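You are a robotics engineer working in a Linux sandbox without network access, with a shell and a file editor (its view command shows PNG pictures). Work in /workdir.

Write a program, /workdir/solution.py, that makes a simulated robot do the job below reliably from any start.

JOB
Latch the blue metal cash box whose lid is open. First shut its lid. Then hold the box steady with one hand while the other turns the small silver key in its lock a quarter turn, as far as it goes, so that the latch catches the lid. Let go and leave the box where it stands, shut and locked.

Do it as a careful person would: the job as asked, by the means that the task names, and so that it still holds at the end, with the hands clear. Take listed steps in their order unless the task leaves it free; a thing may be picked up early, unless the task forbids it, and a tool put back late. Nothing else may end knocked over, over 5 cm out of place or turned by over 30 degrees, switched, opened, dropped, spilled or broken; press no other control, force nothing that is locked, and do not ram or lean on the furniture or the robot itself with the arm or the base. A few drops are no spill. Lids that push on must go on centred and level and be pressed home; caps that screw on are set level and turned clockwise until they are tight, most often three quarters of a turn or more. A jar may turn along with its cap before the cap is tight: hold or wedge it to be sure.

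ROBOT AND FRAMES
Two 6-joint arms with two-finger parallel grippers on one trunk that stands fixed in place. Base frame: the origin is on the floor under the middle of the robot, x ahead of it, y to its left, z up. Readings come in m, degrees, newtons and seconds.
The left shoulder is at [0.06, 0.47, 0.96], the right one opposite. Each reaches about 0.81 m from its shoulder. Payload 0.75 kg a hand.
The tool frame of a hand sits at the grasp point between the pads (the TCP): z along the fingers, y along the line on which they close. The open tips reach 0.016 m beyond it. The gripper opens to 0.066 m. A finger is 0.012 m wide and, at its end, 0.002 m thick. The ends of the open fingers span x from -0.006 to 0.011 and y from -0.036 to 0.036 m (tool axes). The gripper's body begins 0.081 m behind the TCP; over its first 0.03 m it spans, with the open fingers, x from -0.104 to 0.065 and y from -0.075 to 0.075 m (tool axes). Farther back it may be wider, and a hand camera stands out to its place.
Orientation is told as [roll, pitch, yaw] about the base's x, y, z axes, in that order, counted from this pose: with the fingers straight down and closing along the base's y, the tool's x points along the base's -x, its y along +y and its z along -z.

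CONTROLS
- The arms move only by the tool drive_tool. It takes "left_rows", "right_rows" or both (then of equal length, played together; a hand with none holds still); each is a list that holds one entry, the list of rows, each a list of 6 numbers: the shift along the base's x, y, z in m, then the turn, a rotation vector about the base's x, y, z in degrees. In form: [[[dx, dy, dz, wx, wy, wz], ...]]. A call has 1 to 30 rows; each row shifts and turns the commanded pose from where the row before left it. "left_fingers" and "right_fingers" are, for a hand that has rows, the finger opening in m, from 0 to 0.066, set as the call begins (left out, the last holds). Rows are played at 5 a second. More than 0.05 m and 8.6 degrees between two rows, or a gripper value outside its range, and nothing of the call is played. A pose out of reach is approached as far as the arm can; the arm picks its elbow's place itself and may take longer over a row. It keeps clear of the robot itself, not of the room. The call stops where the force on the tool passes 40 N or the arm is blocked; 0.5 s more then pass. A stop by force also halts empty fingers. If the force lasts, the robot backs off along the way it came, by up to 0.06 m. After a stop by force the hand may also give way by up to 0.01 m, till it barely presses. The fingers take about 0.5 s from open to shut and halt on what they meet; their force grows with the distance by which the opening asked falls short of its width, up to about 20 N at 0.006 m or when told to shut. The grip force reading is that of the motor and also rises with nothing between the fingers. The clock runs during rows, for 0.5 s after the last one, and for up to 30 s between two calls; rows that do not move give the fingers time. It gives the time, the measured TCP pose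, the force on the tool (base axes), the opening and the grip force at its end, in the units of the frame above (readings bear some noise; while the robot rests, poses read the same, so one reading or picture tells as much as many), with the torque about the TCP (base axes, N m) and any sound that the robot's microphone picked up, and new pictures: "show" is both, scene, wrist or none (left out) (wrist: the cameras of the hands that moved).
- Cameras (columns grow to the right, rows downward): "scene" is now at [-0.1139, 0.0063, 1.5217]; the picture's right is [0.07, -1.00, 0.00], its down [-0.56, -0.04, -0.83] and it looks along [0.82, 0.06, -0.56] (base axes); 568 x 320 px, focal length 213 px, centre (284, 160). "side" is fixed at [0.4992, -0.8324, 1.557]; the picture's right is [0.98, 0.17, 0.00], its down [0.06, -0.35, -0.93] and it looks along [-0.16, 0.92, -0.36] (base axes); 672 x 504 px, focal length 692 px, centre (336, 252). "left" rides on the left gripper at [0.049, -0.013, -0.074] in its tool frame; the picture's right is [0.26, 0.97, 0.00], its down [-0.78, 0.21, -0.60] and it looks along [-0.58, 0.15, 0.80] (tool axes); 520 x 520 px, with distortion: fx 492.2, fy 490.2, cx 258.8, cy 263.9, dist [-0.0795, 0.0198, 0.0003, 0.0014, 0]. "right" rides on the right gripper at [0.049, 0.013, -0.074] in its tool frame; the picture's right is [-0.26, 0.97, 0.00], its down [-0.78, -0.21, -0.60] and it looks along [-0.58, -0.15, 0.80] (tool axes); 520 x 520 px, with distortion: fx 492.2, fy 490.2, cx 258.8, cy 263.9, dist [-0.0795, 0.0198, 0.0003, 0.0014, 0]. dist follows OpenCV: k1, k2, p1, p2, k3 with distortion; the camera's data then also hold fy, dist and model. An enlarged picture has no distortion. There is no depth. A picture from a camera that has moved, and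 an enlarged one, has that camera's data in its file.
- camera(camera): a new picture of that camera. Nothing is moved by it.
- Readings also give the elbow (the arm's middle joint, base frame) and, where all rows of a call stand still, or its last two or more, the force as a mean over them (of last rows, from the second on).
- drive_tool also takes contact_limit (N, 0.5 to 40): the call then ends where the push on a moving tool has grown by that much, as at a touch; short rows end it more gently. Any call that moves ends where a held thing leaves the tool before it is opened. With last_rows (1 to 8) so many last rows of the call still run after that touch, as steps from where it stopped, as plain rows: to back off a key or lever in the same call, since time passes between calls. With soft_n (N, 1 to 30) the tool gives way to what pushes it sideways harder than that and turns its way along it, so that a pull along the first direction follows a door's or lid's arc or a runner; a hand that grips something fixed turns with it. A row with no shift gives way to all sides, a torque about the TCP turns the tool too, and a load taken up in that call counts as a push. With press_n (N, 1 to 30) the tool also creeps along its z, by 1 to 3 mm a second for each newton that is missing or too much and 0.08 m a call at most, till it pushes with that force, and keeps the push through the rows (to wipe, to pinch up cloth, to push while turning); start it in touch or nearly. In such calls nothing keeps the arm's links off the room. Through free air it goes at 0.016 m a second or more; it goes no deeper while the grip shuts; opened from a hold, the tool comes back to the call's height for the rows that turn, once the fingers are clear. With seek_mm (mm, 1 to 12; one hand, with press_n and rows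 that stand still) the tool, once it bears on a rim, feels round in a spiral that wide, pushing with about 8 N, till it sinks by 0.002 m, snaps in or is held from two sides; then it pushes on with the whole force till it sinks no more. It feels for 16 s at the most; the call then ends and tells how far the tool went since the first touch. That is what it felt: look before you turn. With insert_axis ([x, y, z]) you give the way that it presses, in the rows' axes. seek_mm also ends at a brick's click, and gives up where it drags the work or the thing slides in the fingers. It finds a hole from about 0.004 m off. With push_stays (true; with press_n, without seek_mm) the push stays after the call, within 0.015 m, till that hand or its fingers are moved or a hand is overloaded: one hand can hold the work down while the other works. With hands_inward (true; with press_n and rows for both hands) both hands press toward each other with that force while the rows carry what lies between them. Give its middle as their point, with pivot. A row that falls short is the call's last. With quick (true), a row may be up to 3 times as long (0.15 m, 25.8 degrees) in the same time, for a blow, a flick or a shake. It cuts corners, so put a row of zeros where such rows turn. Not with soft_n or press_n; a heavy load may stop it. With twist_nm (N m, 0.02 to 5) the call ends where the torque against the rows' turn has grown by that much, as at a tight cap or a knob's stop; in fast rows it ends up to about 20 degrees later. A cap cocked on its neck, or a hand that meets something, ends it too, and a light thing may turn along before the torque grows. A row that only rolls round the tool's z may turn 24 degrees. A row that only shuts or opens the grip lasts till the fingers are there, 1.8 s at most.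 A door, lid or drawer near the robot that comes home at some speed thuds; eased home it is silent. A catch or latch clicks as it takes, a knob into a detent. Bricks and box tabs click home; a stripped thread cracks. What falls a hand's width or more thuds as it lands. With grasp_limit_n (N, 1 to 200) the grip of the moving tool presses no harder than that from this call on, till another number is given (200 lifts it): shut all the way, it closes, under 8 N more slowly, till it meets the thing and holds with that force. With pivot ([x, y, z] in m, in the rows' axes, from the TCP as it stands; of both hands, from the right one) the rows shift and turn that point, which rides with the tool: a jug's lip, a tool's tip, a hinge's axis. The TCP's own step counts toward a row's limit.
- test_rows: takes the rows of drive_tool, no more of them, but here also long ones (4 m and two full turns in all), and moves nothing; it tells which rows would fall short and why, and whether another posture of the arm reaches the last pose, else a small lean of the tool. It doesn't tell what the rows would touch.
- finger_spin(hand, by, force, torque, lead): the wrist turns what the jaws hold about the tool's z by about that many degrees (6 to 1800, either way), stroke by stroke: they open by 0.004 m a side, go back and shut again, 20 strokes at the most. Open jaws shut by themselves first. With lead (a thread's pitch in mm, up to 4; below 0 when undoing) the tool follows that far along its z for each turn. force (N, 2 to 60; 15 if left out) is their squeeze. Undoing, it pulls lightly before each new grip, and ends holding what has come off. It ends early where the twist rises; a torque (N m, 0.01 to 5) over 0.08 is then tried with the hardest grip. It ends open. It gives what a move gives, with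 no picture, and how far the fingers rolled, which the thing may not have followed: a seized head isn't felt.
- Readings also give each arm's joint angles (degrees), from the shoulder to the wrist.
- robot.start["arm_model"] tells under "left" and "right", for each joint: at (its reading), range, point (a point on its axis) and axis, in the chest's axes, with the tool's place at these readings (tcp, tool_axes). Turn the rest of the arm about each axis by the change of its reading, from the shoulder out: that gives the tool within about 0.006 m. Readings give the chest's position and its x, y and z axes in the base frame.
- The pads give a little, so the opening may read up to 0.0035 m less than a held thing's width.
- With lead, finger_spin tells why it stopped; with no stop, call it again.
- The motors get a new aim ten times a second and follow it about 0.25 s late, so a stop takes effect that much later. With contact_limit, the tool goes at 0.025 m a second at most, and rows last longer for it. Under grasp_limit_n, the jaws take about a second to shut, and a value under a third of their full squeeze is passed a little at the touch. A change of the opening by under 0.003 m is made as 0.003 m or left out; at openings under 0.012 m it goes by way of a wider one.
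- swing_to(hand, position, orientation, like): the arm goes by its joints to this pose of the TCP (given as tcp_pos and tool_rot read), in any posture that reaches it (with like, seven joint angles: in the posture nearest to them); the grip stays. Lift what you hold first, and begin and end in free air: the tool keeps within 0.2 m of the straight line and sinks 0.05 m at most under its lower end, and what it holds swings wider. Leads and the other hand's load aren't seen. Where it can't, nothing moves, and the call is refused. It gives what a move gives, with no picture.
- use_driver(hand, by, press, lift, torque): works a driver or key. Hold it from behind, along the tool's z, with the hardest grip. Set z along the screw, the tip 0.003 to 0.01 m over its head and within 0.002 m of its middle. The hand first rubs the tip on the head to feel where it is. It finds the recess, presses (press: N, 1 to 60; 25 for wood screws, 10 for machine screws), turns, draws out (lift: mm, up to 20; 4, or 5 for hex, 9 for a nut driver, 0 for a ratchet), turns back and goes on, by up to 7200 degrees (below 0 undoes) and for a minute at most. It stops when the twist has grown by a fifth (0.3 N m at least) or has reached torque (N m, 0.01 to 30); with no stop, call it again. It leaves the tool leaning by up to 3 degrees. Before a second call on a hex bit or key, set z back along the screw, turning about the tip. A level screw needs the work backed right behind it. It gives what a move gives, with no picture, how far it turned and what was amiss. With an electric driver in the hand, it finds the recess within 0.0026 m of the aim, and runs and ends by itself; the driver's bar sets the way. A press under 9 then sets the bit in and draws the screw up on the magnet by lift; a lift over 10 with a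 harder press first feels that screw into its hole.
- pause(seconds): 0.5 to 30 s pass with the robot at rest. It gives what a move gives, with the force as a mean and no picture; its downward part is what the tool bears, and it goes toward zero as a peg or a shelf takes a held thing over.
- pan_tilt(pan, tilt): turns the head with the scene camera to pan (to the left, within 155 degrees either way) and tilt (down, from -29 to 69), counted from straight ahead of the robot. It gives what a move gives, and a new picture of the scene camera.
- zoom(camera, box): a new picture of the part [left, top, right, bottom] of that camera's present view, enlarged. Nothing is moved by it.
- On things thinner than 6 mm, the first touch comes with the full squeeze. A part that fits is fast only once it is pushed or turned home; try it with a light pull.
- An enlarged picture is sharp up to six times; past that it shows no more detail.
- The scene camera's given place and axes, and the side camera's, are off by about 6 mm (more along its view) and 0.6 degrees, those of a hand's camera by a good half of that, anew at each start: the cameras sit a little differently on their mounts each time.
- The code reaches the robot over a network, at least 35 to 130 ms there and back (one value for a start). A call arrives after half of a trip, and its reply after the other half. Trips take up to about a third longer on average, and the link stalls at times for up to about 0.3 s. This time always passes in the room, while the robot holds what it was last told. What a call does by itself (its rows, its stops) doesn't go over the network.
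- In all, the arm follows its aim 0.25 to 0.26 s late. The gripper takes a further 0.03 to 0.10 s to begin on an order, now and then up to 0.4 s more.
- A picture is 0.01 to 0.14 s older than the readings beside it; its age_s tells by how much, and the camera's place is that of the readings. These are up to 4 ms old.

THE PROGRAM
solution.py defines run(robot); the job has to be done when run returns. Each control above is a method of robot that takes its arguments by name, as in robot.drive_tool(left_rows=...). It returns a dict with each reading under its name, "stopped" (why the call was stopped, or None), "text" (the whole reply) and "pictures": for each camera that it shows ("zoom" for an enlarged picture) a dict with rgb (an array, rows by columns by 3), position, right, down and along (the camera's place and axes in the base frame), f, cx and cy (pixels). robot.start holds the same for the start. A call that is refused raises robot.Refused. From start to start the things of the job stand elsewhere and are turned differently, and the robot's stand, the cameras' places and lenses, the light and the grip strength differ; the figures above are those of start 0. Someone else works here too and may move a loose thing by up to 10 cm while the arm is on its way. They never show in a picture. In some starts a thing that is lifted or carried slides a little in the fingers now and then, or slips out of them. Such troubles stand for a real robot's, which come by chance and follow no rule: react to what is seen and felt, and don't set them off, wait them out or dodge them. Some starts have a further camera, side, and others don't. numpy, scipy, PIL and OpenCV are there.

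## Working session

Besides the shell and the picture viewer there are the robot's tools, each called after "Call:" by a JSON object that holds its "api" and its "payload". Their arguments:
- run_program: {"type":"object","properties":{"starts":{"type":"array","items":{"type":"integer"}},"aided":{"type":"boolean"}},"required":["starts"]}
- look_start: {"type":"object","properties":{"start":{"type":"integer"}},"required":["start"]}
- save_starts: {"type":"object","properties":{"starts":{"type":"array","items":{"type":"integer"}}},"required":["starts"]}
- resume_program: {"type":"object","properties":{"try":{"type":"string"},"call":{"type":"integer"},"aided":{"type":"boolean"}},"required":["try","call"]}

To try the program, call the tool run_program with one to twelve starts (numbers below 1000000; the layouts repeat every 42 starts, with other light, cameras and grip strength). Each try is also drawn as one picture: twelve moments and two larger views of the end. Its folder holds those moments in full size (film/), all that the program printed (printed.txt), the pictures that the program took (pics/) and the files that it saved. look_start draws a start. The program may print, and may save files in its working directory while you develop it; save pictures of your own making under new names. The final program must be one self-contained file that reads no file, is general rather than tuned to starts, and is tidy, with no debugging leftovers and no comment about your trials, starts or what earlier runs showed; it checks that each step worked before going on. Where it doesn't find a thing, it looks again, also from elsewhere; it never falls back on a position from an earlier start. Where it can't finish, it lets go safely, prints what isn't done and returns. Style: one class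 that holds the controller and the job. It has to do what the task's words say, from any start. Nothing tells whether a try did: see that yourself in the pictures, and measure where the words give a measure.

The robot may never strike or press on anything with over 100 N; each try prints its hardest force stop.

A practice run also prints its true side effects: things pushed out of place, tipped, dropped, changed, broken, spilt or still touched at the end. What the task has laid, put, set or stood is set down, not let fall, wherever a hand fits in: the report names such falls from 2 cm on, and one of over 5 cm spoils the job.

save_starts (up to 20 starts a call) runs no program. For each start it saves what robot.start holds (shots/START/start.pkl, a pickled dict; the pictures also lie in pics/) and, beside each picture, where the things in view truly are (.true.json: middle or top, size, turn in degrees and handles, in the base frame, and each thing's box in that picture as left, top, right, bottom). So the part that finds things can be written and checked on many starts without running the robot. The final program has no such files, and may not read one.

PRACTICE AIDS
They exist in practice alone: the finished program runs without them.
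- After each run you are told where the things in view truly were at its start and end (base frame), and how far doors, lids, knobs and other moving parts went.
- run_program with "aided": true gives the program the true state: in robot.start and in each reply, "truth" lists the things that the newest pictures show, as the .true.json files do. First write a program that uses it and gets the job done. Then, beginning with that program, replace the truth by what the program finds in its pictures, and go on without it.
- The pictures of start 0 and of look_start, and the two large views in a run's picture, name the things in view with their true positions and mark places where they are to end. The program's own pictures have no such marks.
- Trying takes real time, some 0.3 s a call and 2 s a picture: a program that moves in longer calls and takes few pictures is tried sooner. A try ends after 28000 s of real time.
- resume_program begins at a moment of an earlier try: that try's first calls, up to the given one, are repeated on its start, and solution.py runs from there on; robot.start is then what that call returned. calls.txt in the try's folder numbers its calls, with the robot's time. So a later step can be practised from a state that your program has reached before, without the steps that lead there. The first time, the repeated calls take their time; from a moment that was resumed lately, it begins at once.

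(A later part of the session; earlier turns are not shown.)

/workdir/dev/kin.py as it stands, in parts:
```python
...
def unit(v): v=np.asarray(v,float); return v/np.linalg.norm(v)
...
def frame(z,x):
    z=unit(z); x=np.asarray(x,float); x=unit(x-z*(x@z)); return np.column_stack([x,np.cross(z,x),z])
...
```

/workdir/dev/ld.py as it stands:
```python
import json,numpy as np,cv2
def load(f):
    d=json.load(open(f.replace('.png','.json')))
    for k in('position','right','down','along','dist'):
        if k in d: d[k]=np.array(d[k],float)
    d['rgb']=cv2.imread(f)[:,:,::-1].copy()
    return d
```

View /workdir/pics/z.png

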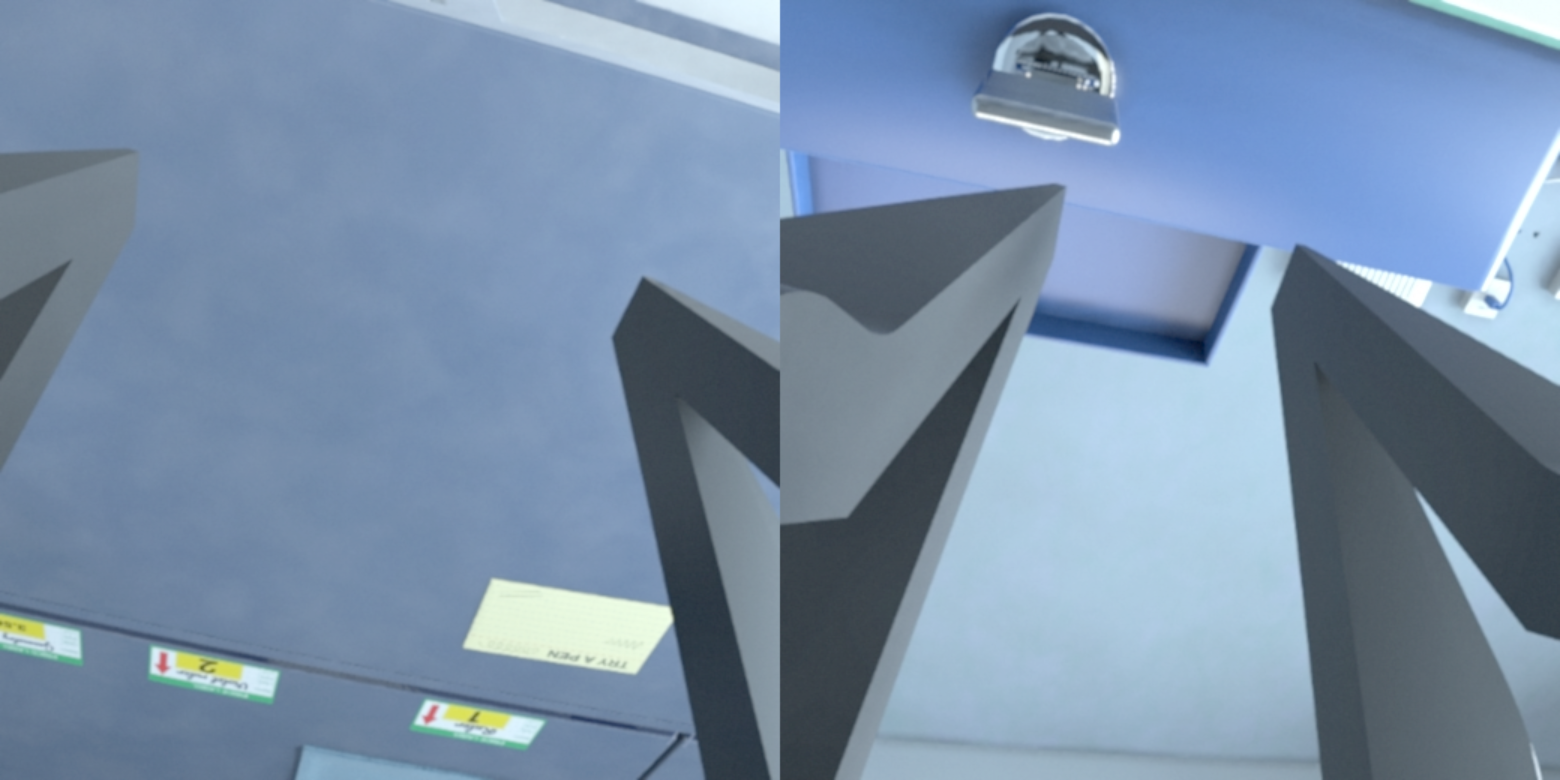

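```bash
cd /workdir/dev; cat > fing1.py <<'E'
from kin import *; from ld import *; import pickle,glob
from scipy.optimize import least_squares
from scipy.ndimage import map_coordinates
np.set_printoptions(precision=4,suppress=True,linewidth=200)
K=np.array([[492.2,0,258.8],[0,490.2,263.9],[0,0,1]]); D=np.array([-0.0795,0.0198,0.0003,0.0014,0])
M={'left':(np.array([.0486,-.0128,-.0742]),np.array([[.2562,.9666,0],[-.7756,.2056,-.5968],[-.5768,.1528,.8024]])),
   'right':(np.array([.0486,.0128,-.0742]),np.array([[-.2562,.9666,0],[-.7756,-.2056,-.5968],[-.5768,-.1528,.8024]]))}
def model(g,w):
    xa,xb,z,y0,t,bx,by,ox,oy=g
    segs=[]
    for sg in(-1,1):
        y=w/2+y0
        A=np.array([xa,y,z]);B=np.array([xb,y,z]);A2=A+[0,t,0]
        for a,b,n in((A2+.04*np.array([ox,oy,-1]),A2,30),(A,B,10),(B,B+.055*np.array([bx,by,-1]),40)):
            f=np.linspace(.12,.88,n)[:,None] if n==10 else np.linspace(.03,.97,n)[:,None]
            segs.append(((a+(b-a)*f)*[1,sg,1],np.tile((b-a)*[1,sg,1],(n,1))))
    return np.vstack([s[0] for s in segs]),np.vstack([s[1] for s in segs])
def pr(h,P,o):
    c=(P-M[h][0]-o[:3])@M[h][1].T
    if len(o)>3: c=c@Rot.from_rotvec(o[3:]).as_matrix()
    return c[:,:2]/c[:,2:]*[492.2,490.2]+[258.8,263.9]
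pics=[]
for f in sorted(glob.glob('../shots/*/pics/000_[lr]*t.png')):
    pics.append([f.split('_')[-1][:-4],f,.066,len(pics)])
i0=[p[3] for p in pics if p[1].endswith('/0/pics/000_left.png')][0]; NO=len(pics)
for f in ('009','025','028'): pics+= [['left',f'../runs/005_start0/pics/{f}_left.png',.03,i0]]*3
ims=[cv2.GaussianBlur(cv2.undistort(cv2.imread(p[1]),K,D).astype(np.float32),(0,0),1) for p in pics]
ims=[np.sqrt(i+4) for i in ims]
g=np.array([.011,.002,.016,0,.001,-.2,0,.2,.35]); O=np.zeros((NO,6))
def resp(im,h,w,g,o,L):
    P,T=model(g,w); u=pr(h,P,o); t=pr(h,P+1e-3*T,o)-u; t/=np.linalg.norm(t,axis=1)[:,None]; n=t[:,::-1]*[1,-1]
    s=np.arange(-L-1,L+1.1,.5); X=(u[:,None]+n[:,None]*s[:,None]).astype(np.float32)
    pf=cv2.remap(im,X[...,0],X[...,1],1,borderMode=cv2.BORDER_REPLICATE); r=np.linalg.norm(pf[:,4:]-pf[:,:-4],axis=2)
    ok=(u>6).all(1)&(u<514).all(1)
    return u,n,r,s[2:-2],ok
# coarse offsets
def coarse(i):
    h,f,w,k=pics[i]; im=ims[i]; gx=cv2.Sobel(im,cv2.CV_32F,1,0)/8; gy=cv2.Sobel(im,cv2.CV_32F,0,1)/8
    P,T=model(g,w); best=(-1,0)
    for dz in np.arange(-.009,.0091,.0015):
        o=M[h][1][2]*dz; u=pr(h,P,o); t=pr(h,P+1e-3*T,o)-u; t/=np.linalg.norm(t,axis=1)[:,None]; n=t[:,::-1]*[1,-1]
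        dep=((P-M[h][0]-o)@M[h][1][2])
        a=np.arange(-.007,.0071,.0005); G=np.stack(np.meshgrid(a,a),-1).reshape(-1,2)
        X=(u[None]-G[:,None]*491/dep[None,:,None]).astype(np.float32)
        r=np.linalg.norm(cv2.remap(gx,X[...,0],X[...,1],1)*n[:,:1]+cv2.remap(gy,X[...,0],X[...,1],1)*n[:,1:],axis=2)
        sc=np.minimum(r,.4).sum(1); j=sc.argmax()
        if sc[j]>best[0]: best=(sc[j],o+G[j]@M[h][1][:2])
    return best[1]
# hand-picked corners of start 0 give the first shape
obs=[(.066,1,0,(430,185)),(.066,1,1,(408,225)),(.066,1,2,(470,520)),(.066,1,3,(520,229)),(.066,-1,0,(92,100)),(.066,-1,1,(90,148)),(.066,-1,2,(0,315)),(.066,-1,3,(0,102)),
     (.03,1,0,(344,163)),(.03,1,1,(328,205)),(.03,1,2,(361,520)),(.03,1,3,(520,258)),(.03,-1,0,(189,123)),(.03,-1,1,(183,165)),(.03,-1,2,(56,520)),(.03,-1,3,(0,146))]
def r0(x):
    gg=x[:9]; o=x[9:]; out=[]
    xa,xb,z,y0,t,bx,by,ox,oy=gg
    for w,sg,k,px in obs:
        px=cv2.undistortPoints(np.array([[px]],float),K,D,P=K)[0,0]; y=w/2+y0; m=np.array([1,sg,1])
        A=np.array([xa,y,z]);B=np.array([xb,y,z])
        if k<2: out+=list(pr('left',np.array([(A,B)[k]*m]),o)[0]-px)
        else:
            a,d=(B,np.array([bx,by,-1])) if k==2 else (A+[0,t,0],np.array([ox,oy,-1]))
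            uu=pr('left',np.array([a*m,(a+.02*d)*m]),o); tt=unit(uu[1]-uu[0]); e=px-uu[0]; out.append(tt[0]*e[1]-tt[1]*e[0])
    return np.r_[out,o/.002,(t-.001)/.0005,(z-.016)/.0005,(xa-.011)/.001]
x=least_squares(r0,np.r_[g,0,0,0]).x; print(x,r0(x).round(1)); g=x[:9]
for i in range(NO): O[i,:3]=coarse(i)
for L in(6,4,3,2,2):
    meas=[]
    for (h,f,w,k),im in zip(pics,ims):
        u,n,r,s,ok=resp(im,h,w,g,O[k],L); j=r.argmax(1); ok&=r.max(1)>.25
        meas.append((u+n*s[j][:,None],n,ok))
    def res(g,k,o):
        out=[]
        for (h,f,w,kk),(t,n,ok) in zip(pics,meas):
            if kk==k: out.append((((pr(h,model(g,w)[0],o)-t)*n).sum(1))[ok])
        return np.concatenate(out)
    for it in range(2):
        N=9+6*NO; H=np.zeros((N,N)); b=np.zeros(N); R=[]
        for k in range(NO):
            r=res(g,k,O[k]); R.append(r); J=np.array([(res(g+1e-6*e,k,O[k])-r)/1e-6 for e in np.eye(9)]+[(res(g,k,O[k]+1e-6*e)-r)/1e-6 for e in np.eye(6)]).T
            wt=1/(1+(r/.7)**2)/4; idx=np.r_[:9,9+6*k:15+6*k]; H[np.ix_(idx,idx)]+=J.T@(J*wt[:,None]); b[idx]+=J.T@(wt*r)
            pw=1/np.array([.0025]*3+[.004]*3)**2; H[idx[9:],idx[9:]]+=pw; b[idx[9:]]+=pw*O[k]
        H[4,4]+=1e6; b[4]+=1e6*(g[4]-.001)
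        d=-np.linalg.solve(H,b); g=g+d[:9]; O+=d[9:].reshape(-1,6)
    print(L,g,np.median(np.abs(np.concatenate(R))),'inl',np.percentile([np.mean(np.abs(r)<1) for r in R],[0,5,50]))
print(O.mean(0),O.std(0),np.abs(O).max(0),O[i0])
print('cam axes std',np.std([M[p[0]][1]@O[p[3],:3] for p in pics[:NO]],0))
pickle.dump({p[1]:O[p[3]] for p in pics},open('fing.pkl','wb'))
E
time python3 fing1.py
```

```text
[ 0.0114  0.0019  0.0159  0.0004  0.001  -0.3245  0.0792  0.2176  0.4099 -0.0017  0.0013  0.0014] [-1.2 -0.9  0.8 -2.2  0.4 -0.   1.4  0.7 -0.3 -0.1 -1.1  0.   1.6 -0.5  1.2 -1.4 -1.2  0.   0.9  0.8 -1.9  3.9 -0.1  0.  -0.9  0.6  0.7  0.  -0.2  0.4]
6 [ 0.009  -0.0007  0.0156  0.      0.0026 -0.3548  0.0972  0.2114  0.4087] 0.31784968059675106 inl [0.4098 0.6072 0.875 ]
4 [ 0.0091 -0.0007  0.0155  0.      0.0024 -0.3583  0.0991  0.2041  0.4252] 0.1340455652413693 inl [0.4435 0.734  0.9537]
3 [ 0.0091 -0.0007  0.0155 -0.      0.0024 -0.3583  0.0991  0.2028  0.4284] 0.04615813645246984 inl [0.4865 0.7953 0.9602]
2 [ 0.0091 -0.0007  0.0155 -0.      0.0024 -0.3582  0.0991  0.203   0.4275] 0.03192115123458622 inl [0.4955 0.8155 0.9649]
2 [ 0.0091 -0.0007  0.0155 -0.      0.0024 -0.3583  0.0992  0.2025  0.429 ] 0.028228000063362332 inl [0.5315 0.8161 0.9678]
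[ 0.      0.0005  0.     -0.0001  0.0005  0.0001] [0.003  0.0022 0.0031 0.0012 0.0012 0.0027] [0.0075 0.0049 0.0067 0.0063 0.0037 0.007 ] [-0.0049  0.0012  0.002   0.0063  0.0037  0.0052]
cam axes std [0.0023 0.0023 0.0036]
real	0m12.277s
user	0m13.155s
sys	0m1.201s
```

```bash
cd /workdir/dev; cat > vis.py <<'E'
"""Shuts the lid of the blue cash box, holds the box down with one hand and locks it with the other."""
import itertools
from types import SimpleNamespace

import cv2
import numpy as np
from scipy.spatial.transform import Rotation

X, Y, Z = np.eye(3)
HANDS = ("left", "right")

# ---------------------------------------------------------------- poses (4 x 4 matrices)


def unit(v):
    return np.asarray(v, float) / np.linalg.norm(v)


def turn(axis, degrees):
    return Rotation.from_rotvec(unit(axis) * degrees, degrees=True).as_matrix()


def rotvec(rot):
    return Rotation.from_matrix(rot).as_rotvec(degrees=True)


def pose(place=(0, 0, 0), rot=np.eye(3)):
    out = np.eye(4)
    out[:3, :3], out[:3, 3] = rot, place
    return out


def inv(a):
    return pose(-a[:3, :3].T @ a[:3, 3], a[:3, :3].T)


def carry(a, points):
    return np.asarray(points) @ a[:3, :3].T + a[:3, 3]


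def axes(z, x):
    """The rotation with this z axis whose x axis is nearest to x."""
    z = unit(z)
    x = unit(x - z * np.dot(x, z))
    return np.column_stack([x, np.cross(z, x), z])


def gap(a, b):
    """The shift (m) and turn (degrees) that lead from pose a to pose b."""
    return np.r_[b[:3, 3] - a[:3, 3], rotvec(b[:3, :3] @ a[:3, :3].T)]


def stepped(a, step):
    return pose(a[:3, 3] + step[:3], Rotation.from_rotvec(step[3:], degrees=True).as_matrix() @ a[:3, :3])


# ---------------------------------------------------------------- the shape of the cash box
# Box frame: origin in the middle of the rim, x from the lock to the hinge, y along the hinge, z up.
# Lid frame: origin on the hinge; key frame: origin on the face of the lock. Both lie as the box frame
# when the lid is shut and the key is unlocked (its bow level).

HALF_DEPTH, HALF_WIDTH, BODY_HEIGHT, LID_HEIGHT = 0.075, 0.105, 0.052, 0.024
HINGE = np.array([0.077, 0, 0])
LOCK = np.array([-HALF_DEPTH, 0, -0.024])
BOW_END = 0.033


def block(xs, ys, zs, radius=0.0):
    """Points on the edges of a block whose upright edges are rounded."""
    ring = []
    for k, (i, j) in enumerate(((1, 1), (0, 1), (0, 0), (1, 0))):
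        centre = xs[i] + radius * (1 - 2 * i), ys[j] + radius * (1 - 2 * j)
        for a in np.radians(90 * k + np.linspace(0, 90, 5 if radius else 1)):
            ring.append(np.add(centre, radius * np.array([np.cos(a), np.sin(a)])))
    dense = [a + (b - a) * t for a, b in zip(ring, ring[1:] + ring[:1])
             for t in np.arange(0, 1, 0.02 / max(np.linalg.norm(b - a), 0.02))]
    return np.array([[*p, z] for p in dense for z in zs])


def disc(xs, radius):
    return np.array([[x, radius * np.cos(a), radius * np.sin(a)]
                     for x in xs for a in np.linspace(0, 2 * np.pi, 32, endpoint=False)])


SOLIDS = (
    ("body", block((-HALF_DEPTH, HALF_DEPTH), (-HALF_WIDTH, HALF_WIDTH), (-BODY_HEIGHT, 0), 0.005)),
    ("lid", block((-0.152, -0.002), (-HALF_WIDTH, HALF_WIDTH), (0, LID_HEIGHT), 0.002)),
    ("lid", block((-0.167, -0.152), (-0.084, -0.03), (0.005, 0.011))),
    ("key", disc((-0.003, 0), 0.011)),
    ("key", block((-0.013, 0), (-0.004, 0.004), (-0.001, 0.001))),
    ("key", block((-BOW_END, -0.012), (-0.011, 0.011), (-0.002, 0.002))),
)


def part_poses(lid, key):
    """Where the parts lie in the box frame; lid and key in degrees from shut and from unlocked."""
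    return {"body": pose(), "lid": pose(HINGE, turn(Y, lid)), "key": pose(LOCK, turn(X, key))}


# ---------------------------------------------------------------- the shape of the hand (tool frame)

DOWN = np.diag([-1.0, 1.0, -1.0])
TIP_Z, PAD_X = 0.0155, 0.004


def finger_edges(opening):
    """For each finger, the line of its outline: back of the finger, tip, inner edge."""
    line = np.array([[0.0172, 0.0196, -0.0245], [0.0091, 0.0024, TIP_Z], [0.0091, 0, TIP_Z],
                     [-0.0007, 0, TIP_Z], [-0.0204, 0.0055, -0.0395]]) + [0, opening / 2, 0]
    return [line * [1, side, 1] for side in (-1, 1)]


# ---------------------------------------------------------------- pictures


def make_view(picture):
    """An undistorted picture with its pinhole model and a map of how blue each pixel is."""
    rgb = np.ascontiguousarray(picture["rgb"])
    f = np.array([picture["f"], picture.get("fy", picture["f"])], float)
    centre = np.array([picture["cx"], picture["cy"]], float)
    if picture.get("dist") is not None:
        lens = np.array([[f[0], 0, centre[0]], [0, f[1], centre[1]], [0, 0, 1]])
        rgb = cv2.undistort(rgb, lens, np.array(picture["dist"], float))
    rgb = cv2.GaussianBlur(rgb.astype(np.float32), (0, 0), 0.8)
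    camera = pose(picture["position"], axes(picture["along"], np.array(picture["right"], float)))
    return SimpleNamespace(rgb=rgb, blue=np.log((rgb[..., 2] + 8) / (rgb[..., 1] + 8)), f=f, centre=centre - 0.5,
                           camera=camera, size=np.array(rgb.shape[1::-1]), hidden=np.zeros(rgb.shape[:2], np.uint8))


def pixels(view, points):
    """The pixels of points in the camera's frame."""
    return points[..., :2] / points[..., 2:] * view.f + view.centre


def sample(image, at, border=cv2.BORDER_REPLICATE, fill=0, mode=cv2.INTER_LINEAR):
    at = at.astype(np.float32)
    return cv2.remap(image, at[..., 0], at[..., 1], mode, borderMode=border, borderValue=fill)


def fill(image, polygon, value):
    cv2.fillConvexPoly(image, np.round(polygon * 8).astype(np.int32), value, shift=3)


def hide_fingers(view, mount, opening):
    """Marks the pixels that the hand's own fingers cover."""
    for line, side in zip(finger_edges(opening), (-1, 1)):
        root = np.array([[x, side * (opening / 2 + y), -0.05] for x in (-0.024, 0.024) for y in (0, 0.035)])
        at = pixels(view, carry(inv(mount), np.vstack([line, root]))).astype(np.float32)
        fill(view.hidden, cv2.convexHull(at)[:, 0], 1)
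    view.hidden = cv2.dilate(view.hidden, np.ones((9, 9), np.uint8))


def draw_box(view, box, lid, key):
    """The box as the camera would see it (box: its pose in the camera's frame): a picture with 1 for
    blue paint and 2 for the lock and key, and each solid's part, outline in pixels and outline in 3D."""
    parts = part_poses(lid, key)
    facing_lock = inv(box)[0, 3] < -HALF_DEPTH - 0.01
    labels = np.zeros(view.size[::-1], np.uint8)
    hulls = []
    for part, points in SOLIDS:
        seen = carry(box @ parts[part], points)
        ahead = seen[:, 2] > 0.015
        if ahead.sum() < 4 or (part == "key" and not facing_lock):
            continue
        at = pixels(view, seen[ahead])
        order = cv2.convexHull(at.astype(np.float32), returnPoints=False)[:, 0]
        fill(labels, at[order], 2 if part == "key" else 1)
        hulls.append((part, at[order], points[ahead][order], seen[ahead][order, 2]))
    return labels, hulls


def box_outline(view, box, lid, key):
    """Points along the border of the blue paint: their part, place in that part, pixel and the normal
    that leads off the paint."""
    labels, hulls = draw_box(view, box, lid, key)
    names, places, spots, normals = [], [], [], []
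    for part, at, points, depth in hulls:
        length = np.r_[0, np.cumsum(np.linalg.norm(np.roll(at, -1, 0) - at, axis=1))]
        along = np.arange(1, length[-1], 2.5 if part == "key" else 4.0)
        i = np.searchsorted(length, along) - 1
        j = (i + 1) % len(at)
        t = ((along - length[i]) / (length[i + 1] - length[i]))[:, None]
        spots.append(at[i] + t * (at[j] - at[i]))
        near, far = (1 - t) / depth[i, None], t / depth[j, None]
        places.append((near * points[i] + far * points[j]) / (near + far))
        normal = (at[j] - at[i])[:, ::-1] * [1, -1] / (length[i + 1] - length[i])[:, None]
        normals.append(-normal if part == "key" else normal)
        names += [part] * len(along)
    if not names:
        return None
    names, places, spots, normals = np.array(names), np.vstack(places), np.vstack(spots), np.vstack(normals)
    keep = ((spots > 5) & (spots < view.size - 6)).all(1)
    if not keep.any():
        return None
    names, places, spots, normals = names[keep], places[keep], spots[keep], normals[keep]
    beside = spots[:, None] + normals[:, None] * np.array([-2.0, 2.0])[:, None]
    inner, outer = sample(labels, beside, mode=cv2.INTER_NEAREST).T
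    covered = sample(view.hidden, beside, mode=cv2.INTER_NEAREST).any(1)
    keep = (inner == 1) & (outer == np.where(names == "key", 2, 0)) & ~covered
    return SimpleNamespace(part=names[keep], place=places[keep], at=spots[keep], normal=normals[keep])


def paint_border(view, outline, reach):
    """How far along each normal the blue paint ends, and how clearly (0 where no border is seen)."""
    width = 3 if reach < 8 else 5
    steps = np.arange(-reach - width - 1, reach + width + 2.0)
    line = outline.at[:, None] + outline.normal[:, None] * steps[:, None]
    blue = sample(view.blue, line)
    blind = sample(view.hidden, line, cv2.BORDER_CONSTANT, 1, cv2.INTER_NEAREST).astype(np.float32)
    kernel = np.r_[np.ones(width), 0, -np.ones(width)][None] / width
    drop = cv2.filter2D(blue, -1, kernel) * (cv2.filter2D(blind, -1, np.abs(kernel)) < 1e-3)
    drop[:, np.abs(steps) > reach] = 0
    best = (drop * np.exp(-0.5 * (steps / reach) ** 2)).argmax(1)
    rows = np.arange(len(best))
    clarity = np.clip((drop[rows, best] - 0.04) / 0.08, 0, 1)

    fine = steps[best, None] + np.arange(-3, 3.1, 0.5)
    colour = sample(view.rgb, outline.at[:, None] + outline.normal[:, None] * fine[..., None])
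    change = colour[:, -1] - colour[:, 0]
    slope = np.maximum(np.einsum("nsc,nc->ns", np.diff(colour, axis=1), change), 1e-6) ** 2
    return ((fine[:, 1:] - 0.25) * slope).sum(1) / slope.sum(1), clarity


def fit_box(view, state, start, spread, reaches):
    """Fits the outline of the box to the picture. state(x) gives the box's pose in the camera's frame,
    the lid's angle and the key's; x is expected to lie within spread of zero."""
    x, spread = np.array(start, float), np.array(spread, float)

    def project(x, outline):
        box, lid, key = state(x)
        seen = np.empty_like(outline.place)
        for name, part in part_poses(lid, key).items():
            own = outline.part == name
            seen[own] = carry(box @ part, outline.place[own])
        return ((pixels(view, seen) - outline.at) * outline.normal).sum(1)

    for reach in reaches:
        outline = box_outline(view, *state(x))
        if outline is None or len(outline.at) < 25:
            return None
        offset, clarity = paint_border(view, outline, reach)
        slopes = np.column_stack([project(x + 1e-3 * step, outline) for step in np.diag(spread)]) / 1e-3
        move, scale = np.zeros(len(x)), max(reach / 4, 0.8)
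        for _ in range(6):
            weight = clarity / (1 + ((offset - slopes @ move) / scale) ** 2) / (4 * scale) ** 2
            firmness = slopes.T @ (slopes * weight[:, None]) + np.eye(len(x))
            move = np.linalg.solve(firmness, slopes.T @ (weight * offset) - x / spread)
        x += move * spread
    agrees = (np.abs(offset - slopes @ move) < 2.0) & (clarity > 0.2)
    return SimpleNamespace(x=x, match=agrees.mean(), agrees=agrees, outline=outline,
                           doubt=np.sqrt(np.diag(np.linalg.inv(firmness))) * spread)


def paint_odds(view):
    """Above zero where a pixel is more likely the box's paint than the room; zero where it is hidden."""
    free = view.hidden == 0
    paint = np.percentile(cv2.blur(view.blue, (5, 5))[free], 99)
    return np.clip((view.blue - (paint - 0.15)) / 0.06, -1, 1).astype(np.float32) * free


def best_shift(view, box, lid, key, reach):
    """The shift in pixels that lays the drawn box best over the blue paint."""
    small = 4
    wide = SimpleNamespace(f=view.f / small, centre=(view.centre + reach) / small,
                           size=(view.size + 2 * reach) // small)
    drawn = (draw_box(wide, box, lid, key)[0] == 1).astype(np.float32)
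    odds = cv2.resize(paint_odds(view), tuple(view.size // small), interpolation=cv2.INTER_AREA)
    score = cv2.matchTemplate(drawn, odds, cv2.TM_CCORR)
    shift = reach - small * np.stack(np.meshgrid(*map(np.arange, score.shape[::-1])), -1)
    score -= 0.02 * np.abs(score).max() * (shift ** 2).sum(-1) / reach ** 2
    return shift.reshape(-1, 2)[score.argmax()]


def finger_points(opening):
    """Points on the outline of the fingers, and the outline's direction at each."""
    points, directions = [], []
    for line in finger_edges(opening):
        for i, count in ((0, 30), (2, 12), (3, 40)):
            points += [line[i] + t * (line[i + 1] - line[i]) for t in (np.arange(count) + 1) / (count + 1)]
            directions += [line[i + 1] - line[i]] * count
    return np.array(points), np.array(directions)


def fit_mount(view, mount, opening):
    """Corrects the hand camera's pose in the tool frame by where it sees the fingers. Gives the pose
    and the share of the fingers' outline that was found."""
    points, directions = finger_points(opening)
    points, directions = carry(inv(mount), points), directions @ mount[:3, :3]
    tangent = pixels(view, points + 1e-3 * directions) - pixels(view, points)
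    normal = tangent[:, ::-1] * [1, -1] / np.linalg.norm(tangent, axis=1, keepdims=True)
    tone = np.sqrt(view.rgb + 4)
    across, down = (cv2.Sobel(tone, cv2.CV_32F, *order) / 8 for order in ((1, 0), (0, 1)))

    def strength(at):
        change = (sample(across, at, cv2.BORDER_CONSTANT) * normal[:, :1]
                  + sample(down, at, cv2.BORDER_CONSTANT) * normal[:, 1:])
        return np.linalg.norm(change, axis=-1)

    shift = np.zeros(3)
    for span, count in (((0.009, 0.009, 0.012), (37, 37, 17)), ((0.0006, 0.0006, 0.0015), (9, 9, 11))):
        grid = shift + np.array(list(itertools.product(*map(np.linspace, np.negative(span), span, count))))
        scores = [np.minimum(strength(pixels(view, points - chunk[:, None])), 0.4 if span[0] > 0.001 else 0.8).sum(1)
                  for chunk in np.array_split(grid, 20)]
        shift = grid[np.concatenate(scores).argmax()]
    at = pixels(view, points - shift)
    inside = ((at > 3) & (at < view.size - 4)).all(1)
    found = np.max([strength((at + normal * s)[None])[0] for s in (-1, 0, 1)], axis=0) > 0.15
    return mount @ pose(shift), found[inside].mean()
E
cat > dbg.py <<'E'
from vis import *
from ld import load
np.set_printoptions(precision=4,suppress=True,linewidth=200)
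NOM={'left':pose([.0486,-.0128,-.0742],axes([-.5768,.1528,.8024],np.array([.2562,.9666,0]))),'right':pose([.0486,.0128,-.0742],axes([-.5768,-.1528,.8024],np.array([-.2562,.9666,0])))}
def overlay(view,box,lid,key,fit=None,k=1,gamma=.75):
    im=(255*(view.rgb[:,:,::-1]/255.).clip(0,1)**gamma).astype(np.uint8).copy()
    e=cv2.morphologyEx(view.hidden,cv2.MORPH_GRADIENT,np.ones((2,2),np.uint8))>0; im[e]=(0,160,160)
    im=cv2.resize(im,None,fx=k,fy=k,interpolation=cv2.INTER_LINEAR)
    o=fit.outline if fit else box_outline(view,box,lid,key)
    if o is not None:
        for i,p in enumerate(o.at):
            c=(0,255,0) if fit is None or fit.agrees[i] else (0,0,255)
            cv2.circle(im,tuple(np.round(((p+.5)*k-.5)*8).astype(int)),6,c,-1,shift=3)
    return im
def grid(ims,cols,out='/workdir/pics/z.png',scale=1):
    w=max(i.shape[1] for i in ims); h=max(i.shape[0] for i in ims)
    W=np.zeros((h*((len(ims)+cols-1)//cols),w*cols,3),np.uint8)
    for i,im in enumerate(ims): W[(i//cols)*h:(i//cols)*h+im.shape[0],(i%cols)*w:(i%cols)*w+im.shape[1]]=im
    cv2.imwrite(out,cv2.resize(W,None,fx=scale,fy=scale,interpolation=cv2.INTER_AREA))
E
cat > t2.py <<'E'
from dbg import *
import time
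B=pose([.46,.107,1.02])
v=make_view(load('../shots/0/pics/000_left.png')); t=time.time(); M,q=fit_mount(v,NOM['left'],.066); print(M[:3,3]-NOM['left'][:3,3],q,time.time()-t)
ims=[]
for f,op in (('004_start0/pics/001_zoom',0),('004_start0/pics/004_zoom',0),('004_start0/pics/002_zoom',0),('005_start0/pics/009_left',.03),('005_start0/pics/025_left',.03),('005_start0/pics/028_left',.03),('006_start0/pics/003_left',.066),('006_start0/pics/004_left',.066)):
    v=make_view(load(f'../runs/{f}.png')); t=time.time()
    if op:
        hide_fingers(v,M,op); tool=v.camera@inv(NOM['left']); mount=M; sp=[.01]*3+[3]*3+[.01,.01]
    else: tool=v.camera; mount=pose(); sp=[.008]*3+[.7]*3+[.01,.01]
    st=lambda x:(inv(stepped(tool,x[:6])@mount)@B,105+x[6],x[7])
    sh=best_shift(v,*st(np.zeros(8)),80); b=st(np.zeros(8))[0]
    dep=.15 if op else b[2,3]
    x0=np.r_[-(tool@mount)[:3,:2]@(sh/v.f*dep),np.zeros(5)]
    r=fit_box(v,st,x0,sp,(30,24,16,12,8,6,4,3,3))
    print(f,sh,r.x[:3]*1000,r.x[3:6],r.match,len(r.agrees),r.doubt[:6],time.time()-t)
    ims.append(overlay(v,*st(r.x),r))
grid(ims,3)
E
python3 t2.py
```

```text
[-0.0043  0.0013  0.0019] 1.0 0.34773945808410645
004_start0/pics/001_zoom [0 0] [-5.6102 -0.8554  4.0429] [-0.2924  0.0764  0.3741] 0.8456591639871383 311 [0.0031 0.0048 0.0047 0.3065 0.3761 0.2682] 0.029498577117919922
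004_start0/pics/004_zoom [  0 -24] [-4.1745  1.1677  3.9663] [-0.3413  0.1646  0.2261] 0.7865168539325843 267 [0.0044 0.0048 0.0043 0.3002 0.4479 0.2589] 0.026282072067260742
004_start0/pics/002_zoom [-8  8] [ 13.3777 -12.9933   1.3472] [0.5831 0.0168 0.5889] 0.8527315914489311 421 [0.0025 0.0018 0.0035 0.1621 0.1413 0.1224] 0.024987459182739258
005_start0/pics/009_left [  0 -80] [-4.142  15.0444 -3.4272] [0.5341 2.0903 4.0599] 0.8962264150943396 212 [0.0011 0.0008 0.0007 0.2862 0.2153 0.2284] 0.02328944206237793
005_start0/pics/025_left [ -4 -80] [-4.0063 16.1386 -5.1887] [0.1386 0.8592 3.8151] 0.8611111111111112 252 [0.0008 0.0004 0.0004 0.2213 0.3589 0.2084] 0.025217056274414062
005_start0/pics/028_left [ 80 -80] [ 3.3543  0.4129 -2.0636] [0.595  1.6346 1.7903] 0.26609442060085836 233 [0.0088 0.0014 0.0024 0.7238 0.4733 1.5298] 0.022943735122680664
006_start0/pics/003_left [ 12 -80] [-1.6663 25.2348  8.407 ] [-2.4665 -1.3537 -0.2361] 0.7980769230769231 104 [0.0028 0.0054 0.0039 2.3953 0.8659 1.1245] 0.024077415466308594
006_start0/pics/004_left [  4 -80] [-7.4763 27.3147  2.0178] [-2.951  -1.0033  0.8949] 0.9696969696969697 165 [0.0009 0.0018 0.0014 1.6005 0.8567 0.7857] 0.026655912399291992
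```

View /workdir/pics/z.png

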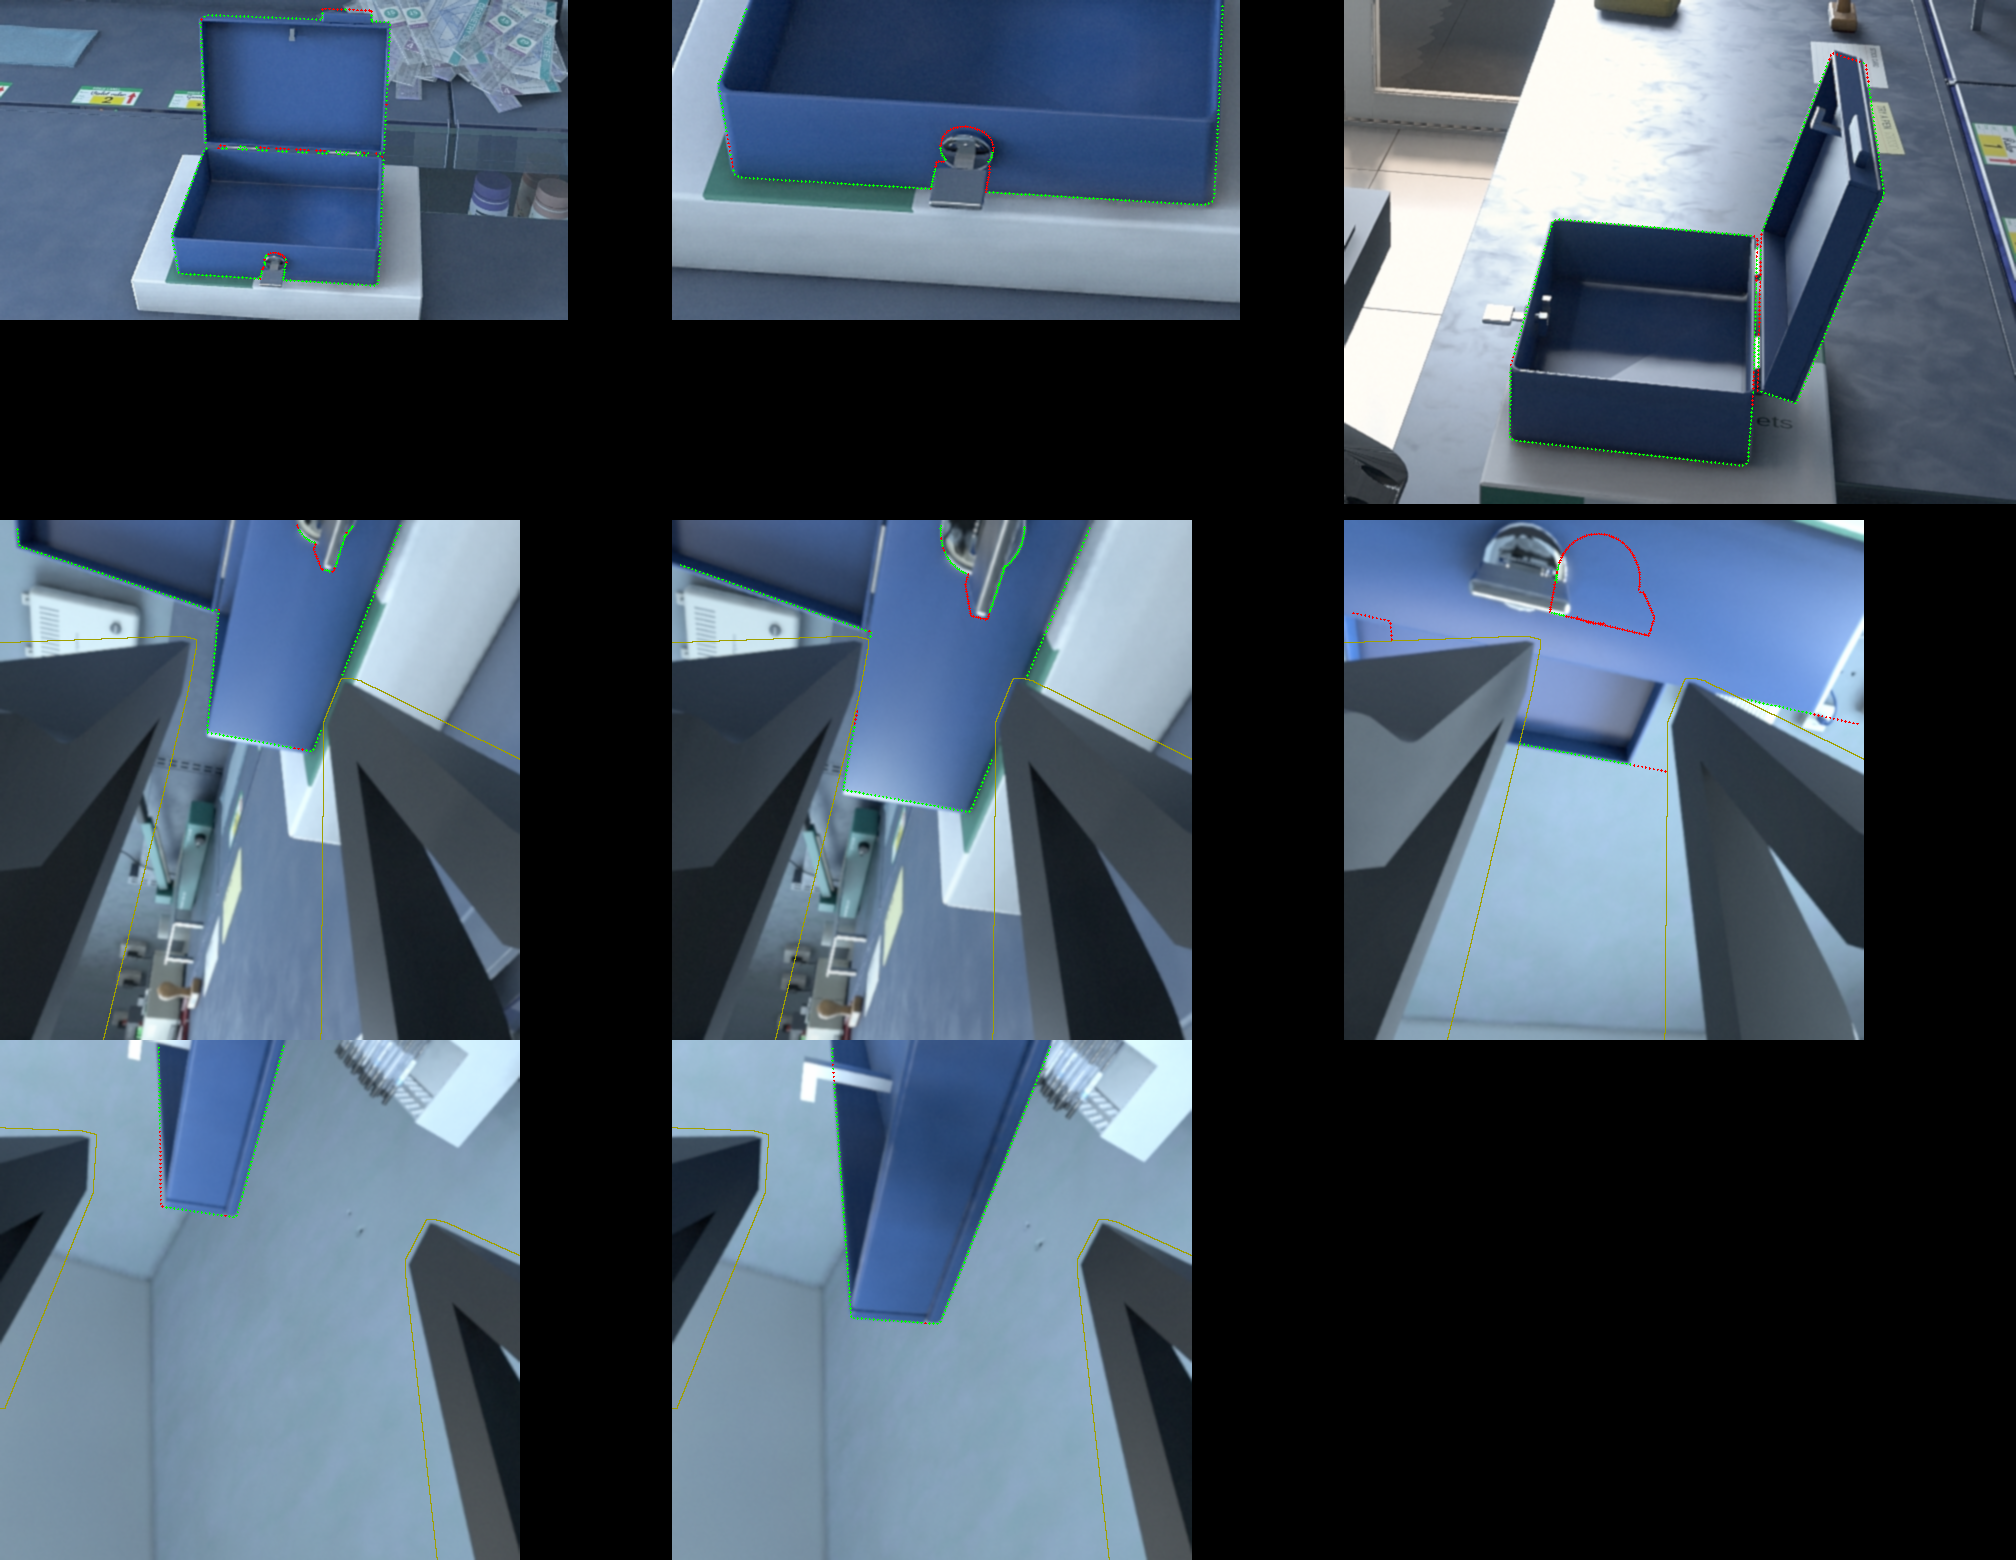

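```bash
cd /workdir/dev; cat > arm.py <<'E'


# ---------------------------------------------------------------- the arms

JOINTS = [0, 1, 3, 4, 5, 6]  # the third reading belongs to no joint


def make_arm(model, chest):
    rot = np.array(model["tool_axes"], float)
    tool = pose(model["tcp"], axes(rot[2], rot[0]))
    axis = np.array(model["axis"], float)[JOINTS] @ chest[:3, :3].T
    axis /= np.linalg.norm(axis, axis=1, keepdims=True)
    return SimpleNamespace(home=np.array(model["at"], float)[JOINTS], limits=np.array(model["range"], float)[JOINTS],
                           point=carry(chest, np.array(model["point"], float)[JOINTS]), axis=axis,
                           cross=np.cross(np.eye(3), axis[:, None]), tool=chest @ tool)


def forward(arm, joints):
    """The tool's pose at these joint angles, with a point on each joint's axis and that axis."""
    angle = np.radians(joints - arm.home)[:, None, None]
    turns = np.eye(3) + np.sin(angle) * arm.cross + (1 - np.cos(angle)) * arm.cross @ arm.cross
    rot, shift, points, spins = np.eye(3), np.zeros(3), [], []
    for own, point, axis in zip(turns, arm.point, arm.axis):
        points.append(rot @ point + shift)
        spins.append(rot @ axis)
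        rot = rot @ own
        shift = points[-1] - rot @ point
    return pose(shift, rot) @ arm.tool, np.array(points), np.array(spins)


def solve(arm, target, seed):
    """Joint angles for a pose of the tool, found from the seed on; None if it is out of reach."""
    joints = np.array(seed, float)
    scale = np.array([1, 1, 1, 0.0035, 0.0035, 0.0035])
    for _ in range(40):
        tool, points, spins = forward(arm, joints)
        error = gap(tool, target) * scale
        if np.linalg.norm(error) < 1e-5:
            return joints
        rates = np.vstack([np.radians(np.cross(spins, tool[:3, 3] - points)).T, spins.T]) * scale[:, None]
        step = np.linalg.solve(rates.T @ rates + 1e-9 * np.eye(6), rates.T @ error)
        joints += step * min(1, 30 / np.abs(step).max())
        joints[2] = np.clip(joints[2], 3, 177)
    return None


def within(arm, joints, margin):
    return bool(((joints > arm.limits[:, 0] + margin) & (joints < arm.limits[:, 1] - margin)).all())


def postures(arm, target, margin=8):
    """Every posture within the joints' ranges that gives this pose."""
    wrist = carry(target, carry(inv(arm.tool), arm.point[4])) - arm.point[1]
    span = np.linalg.norm(arm.point[2] - arm.point[1]) + np.linalg.norm(arm.point[4] - arm.point[2])
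    if np.linalg.norm(wrist) > span:
        return []
    bearing = np.degrees(np.arctan2(wrist[1], wrist[0])) * arm.axis[0, 2]
    joints = solve(arm, target, [bearing, 20, 90, 40, 60, 0])
    if joints is None:
        return []
    both = joints, joints * [1, 1, 1, 1, -1, 1] + [0, 0, 0, 180, 0, 180]
    return [q for q in ((q + 180) % 360 - 180 for q in both) if within(arm, q, margin)]


def body_balls(arm, joints):
    """Balls (x, y, z, radius) that enclose the hand with open fingers, the forearm and the upper arm."""
    tool, points, _ = forward(arm, joints)
    links = [[*(a + t * (b - a)), 0.04] for a, b in ((points[1], points[2]), (points[2], points[4]))
             for t in (0.4, 0.6, 0.8, 1.0)]
    return np.vstack([np.column_stack([carry(tool, HAND_BALLS[:, :3]), HAND_BALLS[:, 3]]), links])


HAND_BALLS = np.array(
    [[0.004, side * y, z, r] for side in (-1, 1) for y, z, r in ((0.036, 0.008, 0.009), (0.045, -0.025, 0.02),
                                                                  (0.052, -0.06, 0.025), (0.055, -0.096, 0.025))]
    + [[0, 0, -0.096, 0.03], [0.048, 0, -0.08, 0.025], [-0.075, 0, -0.112, 0.035], [0, 0, -0.15, 0.04]])
E
cat > e3.py <<'E'
import pickle
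np.set_printoptions(precision=4,suppress=True,linewidth=200)
NOM={'left':pose([.0486,-.0128,-.0742],axes([-.5768,.1528,.8024],np.array([.2562,.9666,0]))),'right':pose([.0486,.0128,-.0742],axes([-.5768,-.1528,.8024],np.array([-.2562,.9666,0])))}
def run(robot):
    s=robot.start; t={x['name']:x for x in s['truth']}
    B=pose(np.array(t['cash box']['centre'])+[0,0,.026],turn(Z,t['cash box']['yaw']+90))
    rng=np.random.default_rng(1); log=[]
    for h,sg in(('left',1),('right',-1)):
        arm=make_arm(s['arm_model'][h],pose(s['chest position'])); q=arm.home.copy()
        def ok(q):
            b=body_balls(arm,q); c=carry(inv(B),b[:,:3])
            d=np.linalg.norm(np.maximum(np.abs(c-[.02,0,.04])-[.13,.105,.12],0),axis=1)-b[:,3]
            return d.min()>.04 and (b[:12,2]-b[:12,3]).min()>1.0 and (c[:,0]+b[:,3]).max()<.27 and (b[:,1]*sg).min()>-.15 and b[:12,0].min()>.05
        def go(q1):
            nonlocal q
            n=int(np.abs(q1-q).max()/50)+1; q0=q
            for i in range(1,n+1):
                q=q0+(q1-q0)*i/n; T=forward(arm,q)[0]
                r=robot.swing_to(hand=h,position=T[:3,3].tolist(),orientation=Rotation.from_matrix(T[:3,:3]@DOWN).as_euler('xyz',degrees=True).tolist(),like=np.insert(q,2,0).tolist())
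            return T
        hist=[q]
        for k in range(12):
            for tr in range(3000):
                az=np.radians(rng.uniform(-30,100)*sg); el=np.radians(rng.uniform(10,65)); dist=rng.uniform(.3,.42)
                d=np.array([np.cos(az)*np.cos(el),-np.sin(az)*np.cos(el),-np.sin(el)])
                cam=pose(np.array([.02,0,.04])-d*dist,axes(d,rng.normal(size=3)))@pose(rot=turn(X,-8))
                T=B@cam@inv(NOM[h]); qs=postures(arm,T)
                if not qs: continue
                q1=qs[rng.integers(len(qs))]
                if abs(q1[4])>15 and all(ok(q+(q1-q)*f) for f in np.linspace(0.05,1,20)): break
            else: break
            try: T=go(q1)
            except robot.Refused as e: print('refused',e); break
            hist.append(q1)
            r=robot.drive_tool(**{h+'_rows':[[[0]*6]*2]},show='wrist')
            log.append(dict(h=h,cmd=T,qc=q1,B=B,r={k:v for k,v in r.items() if k!='text'}))
        for q1 in hist[::-1][1:]:
            if all(ok(q+(arm.home-q)*f) for f in np.linspace(0.05,.95,20)): go(arm.home); break
            go(q1)
    pickle.dump(dict(start=dict(s),log=log),open('log.pkl','wb'))
E
cat vis.py arm.py e3.py > ../solution.py
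```

```text
(no output)
```

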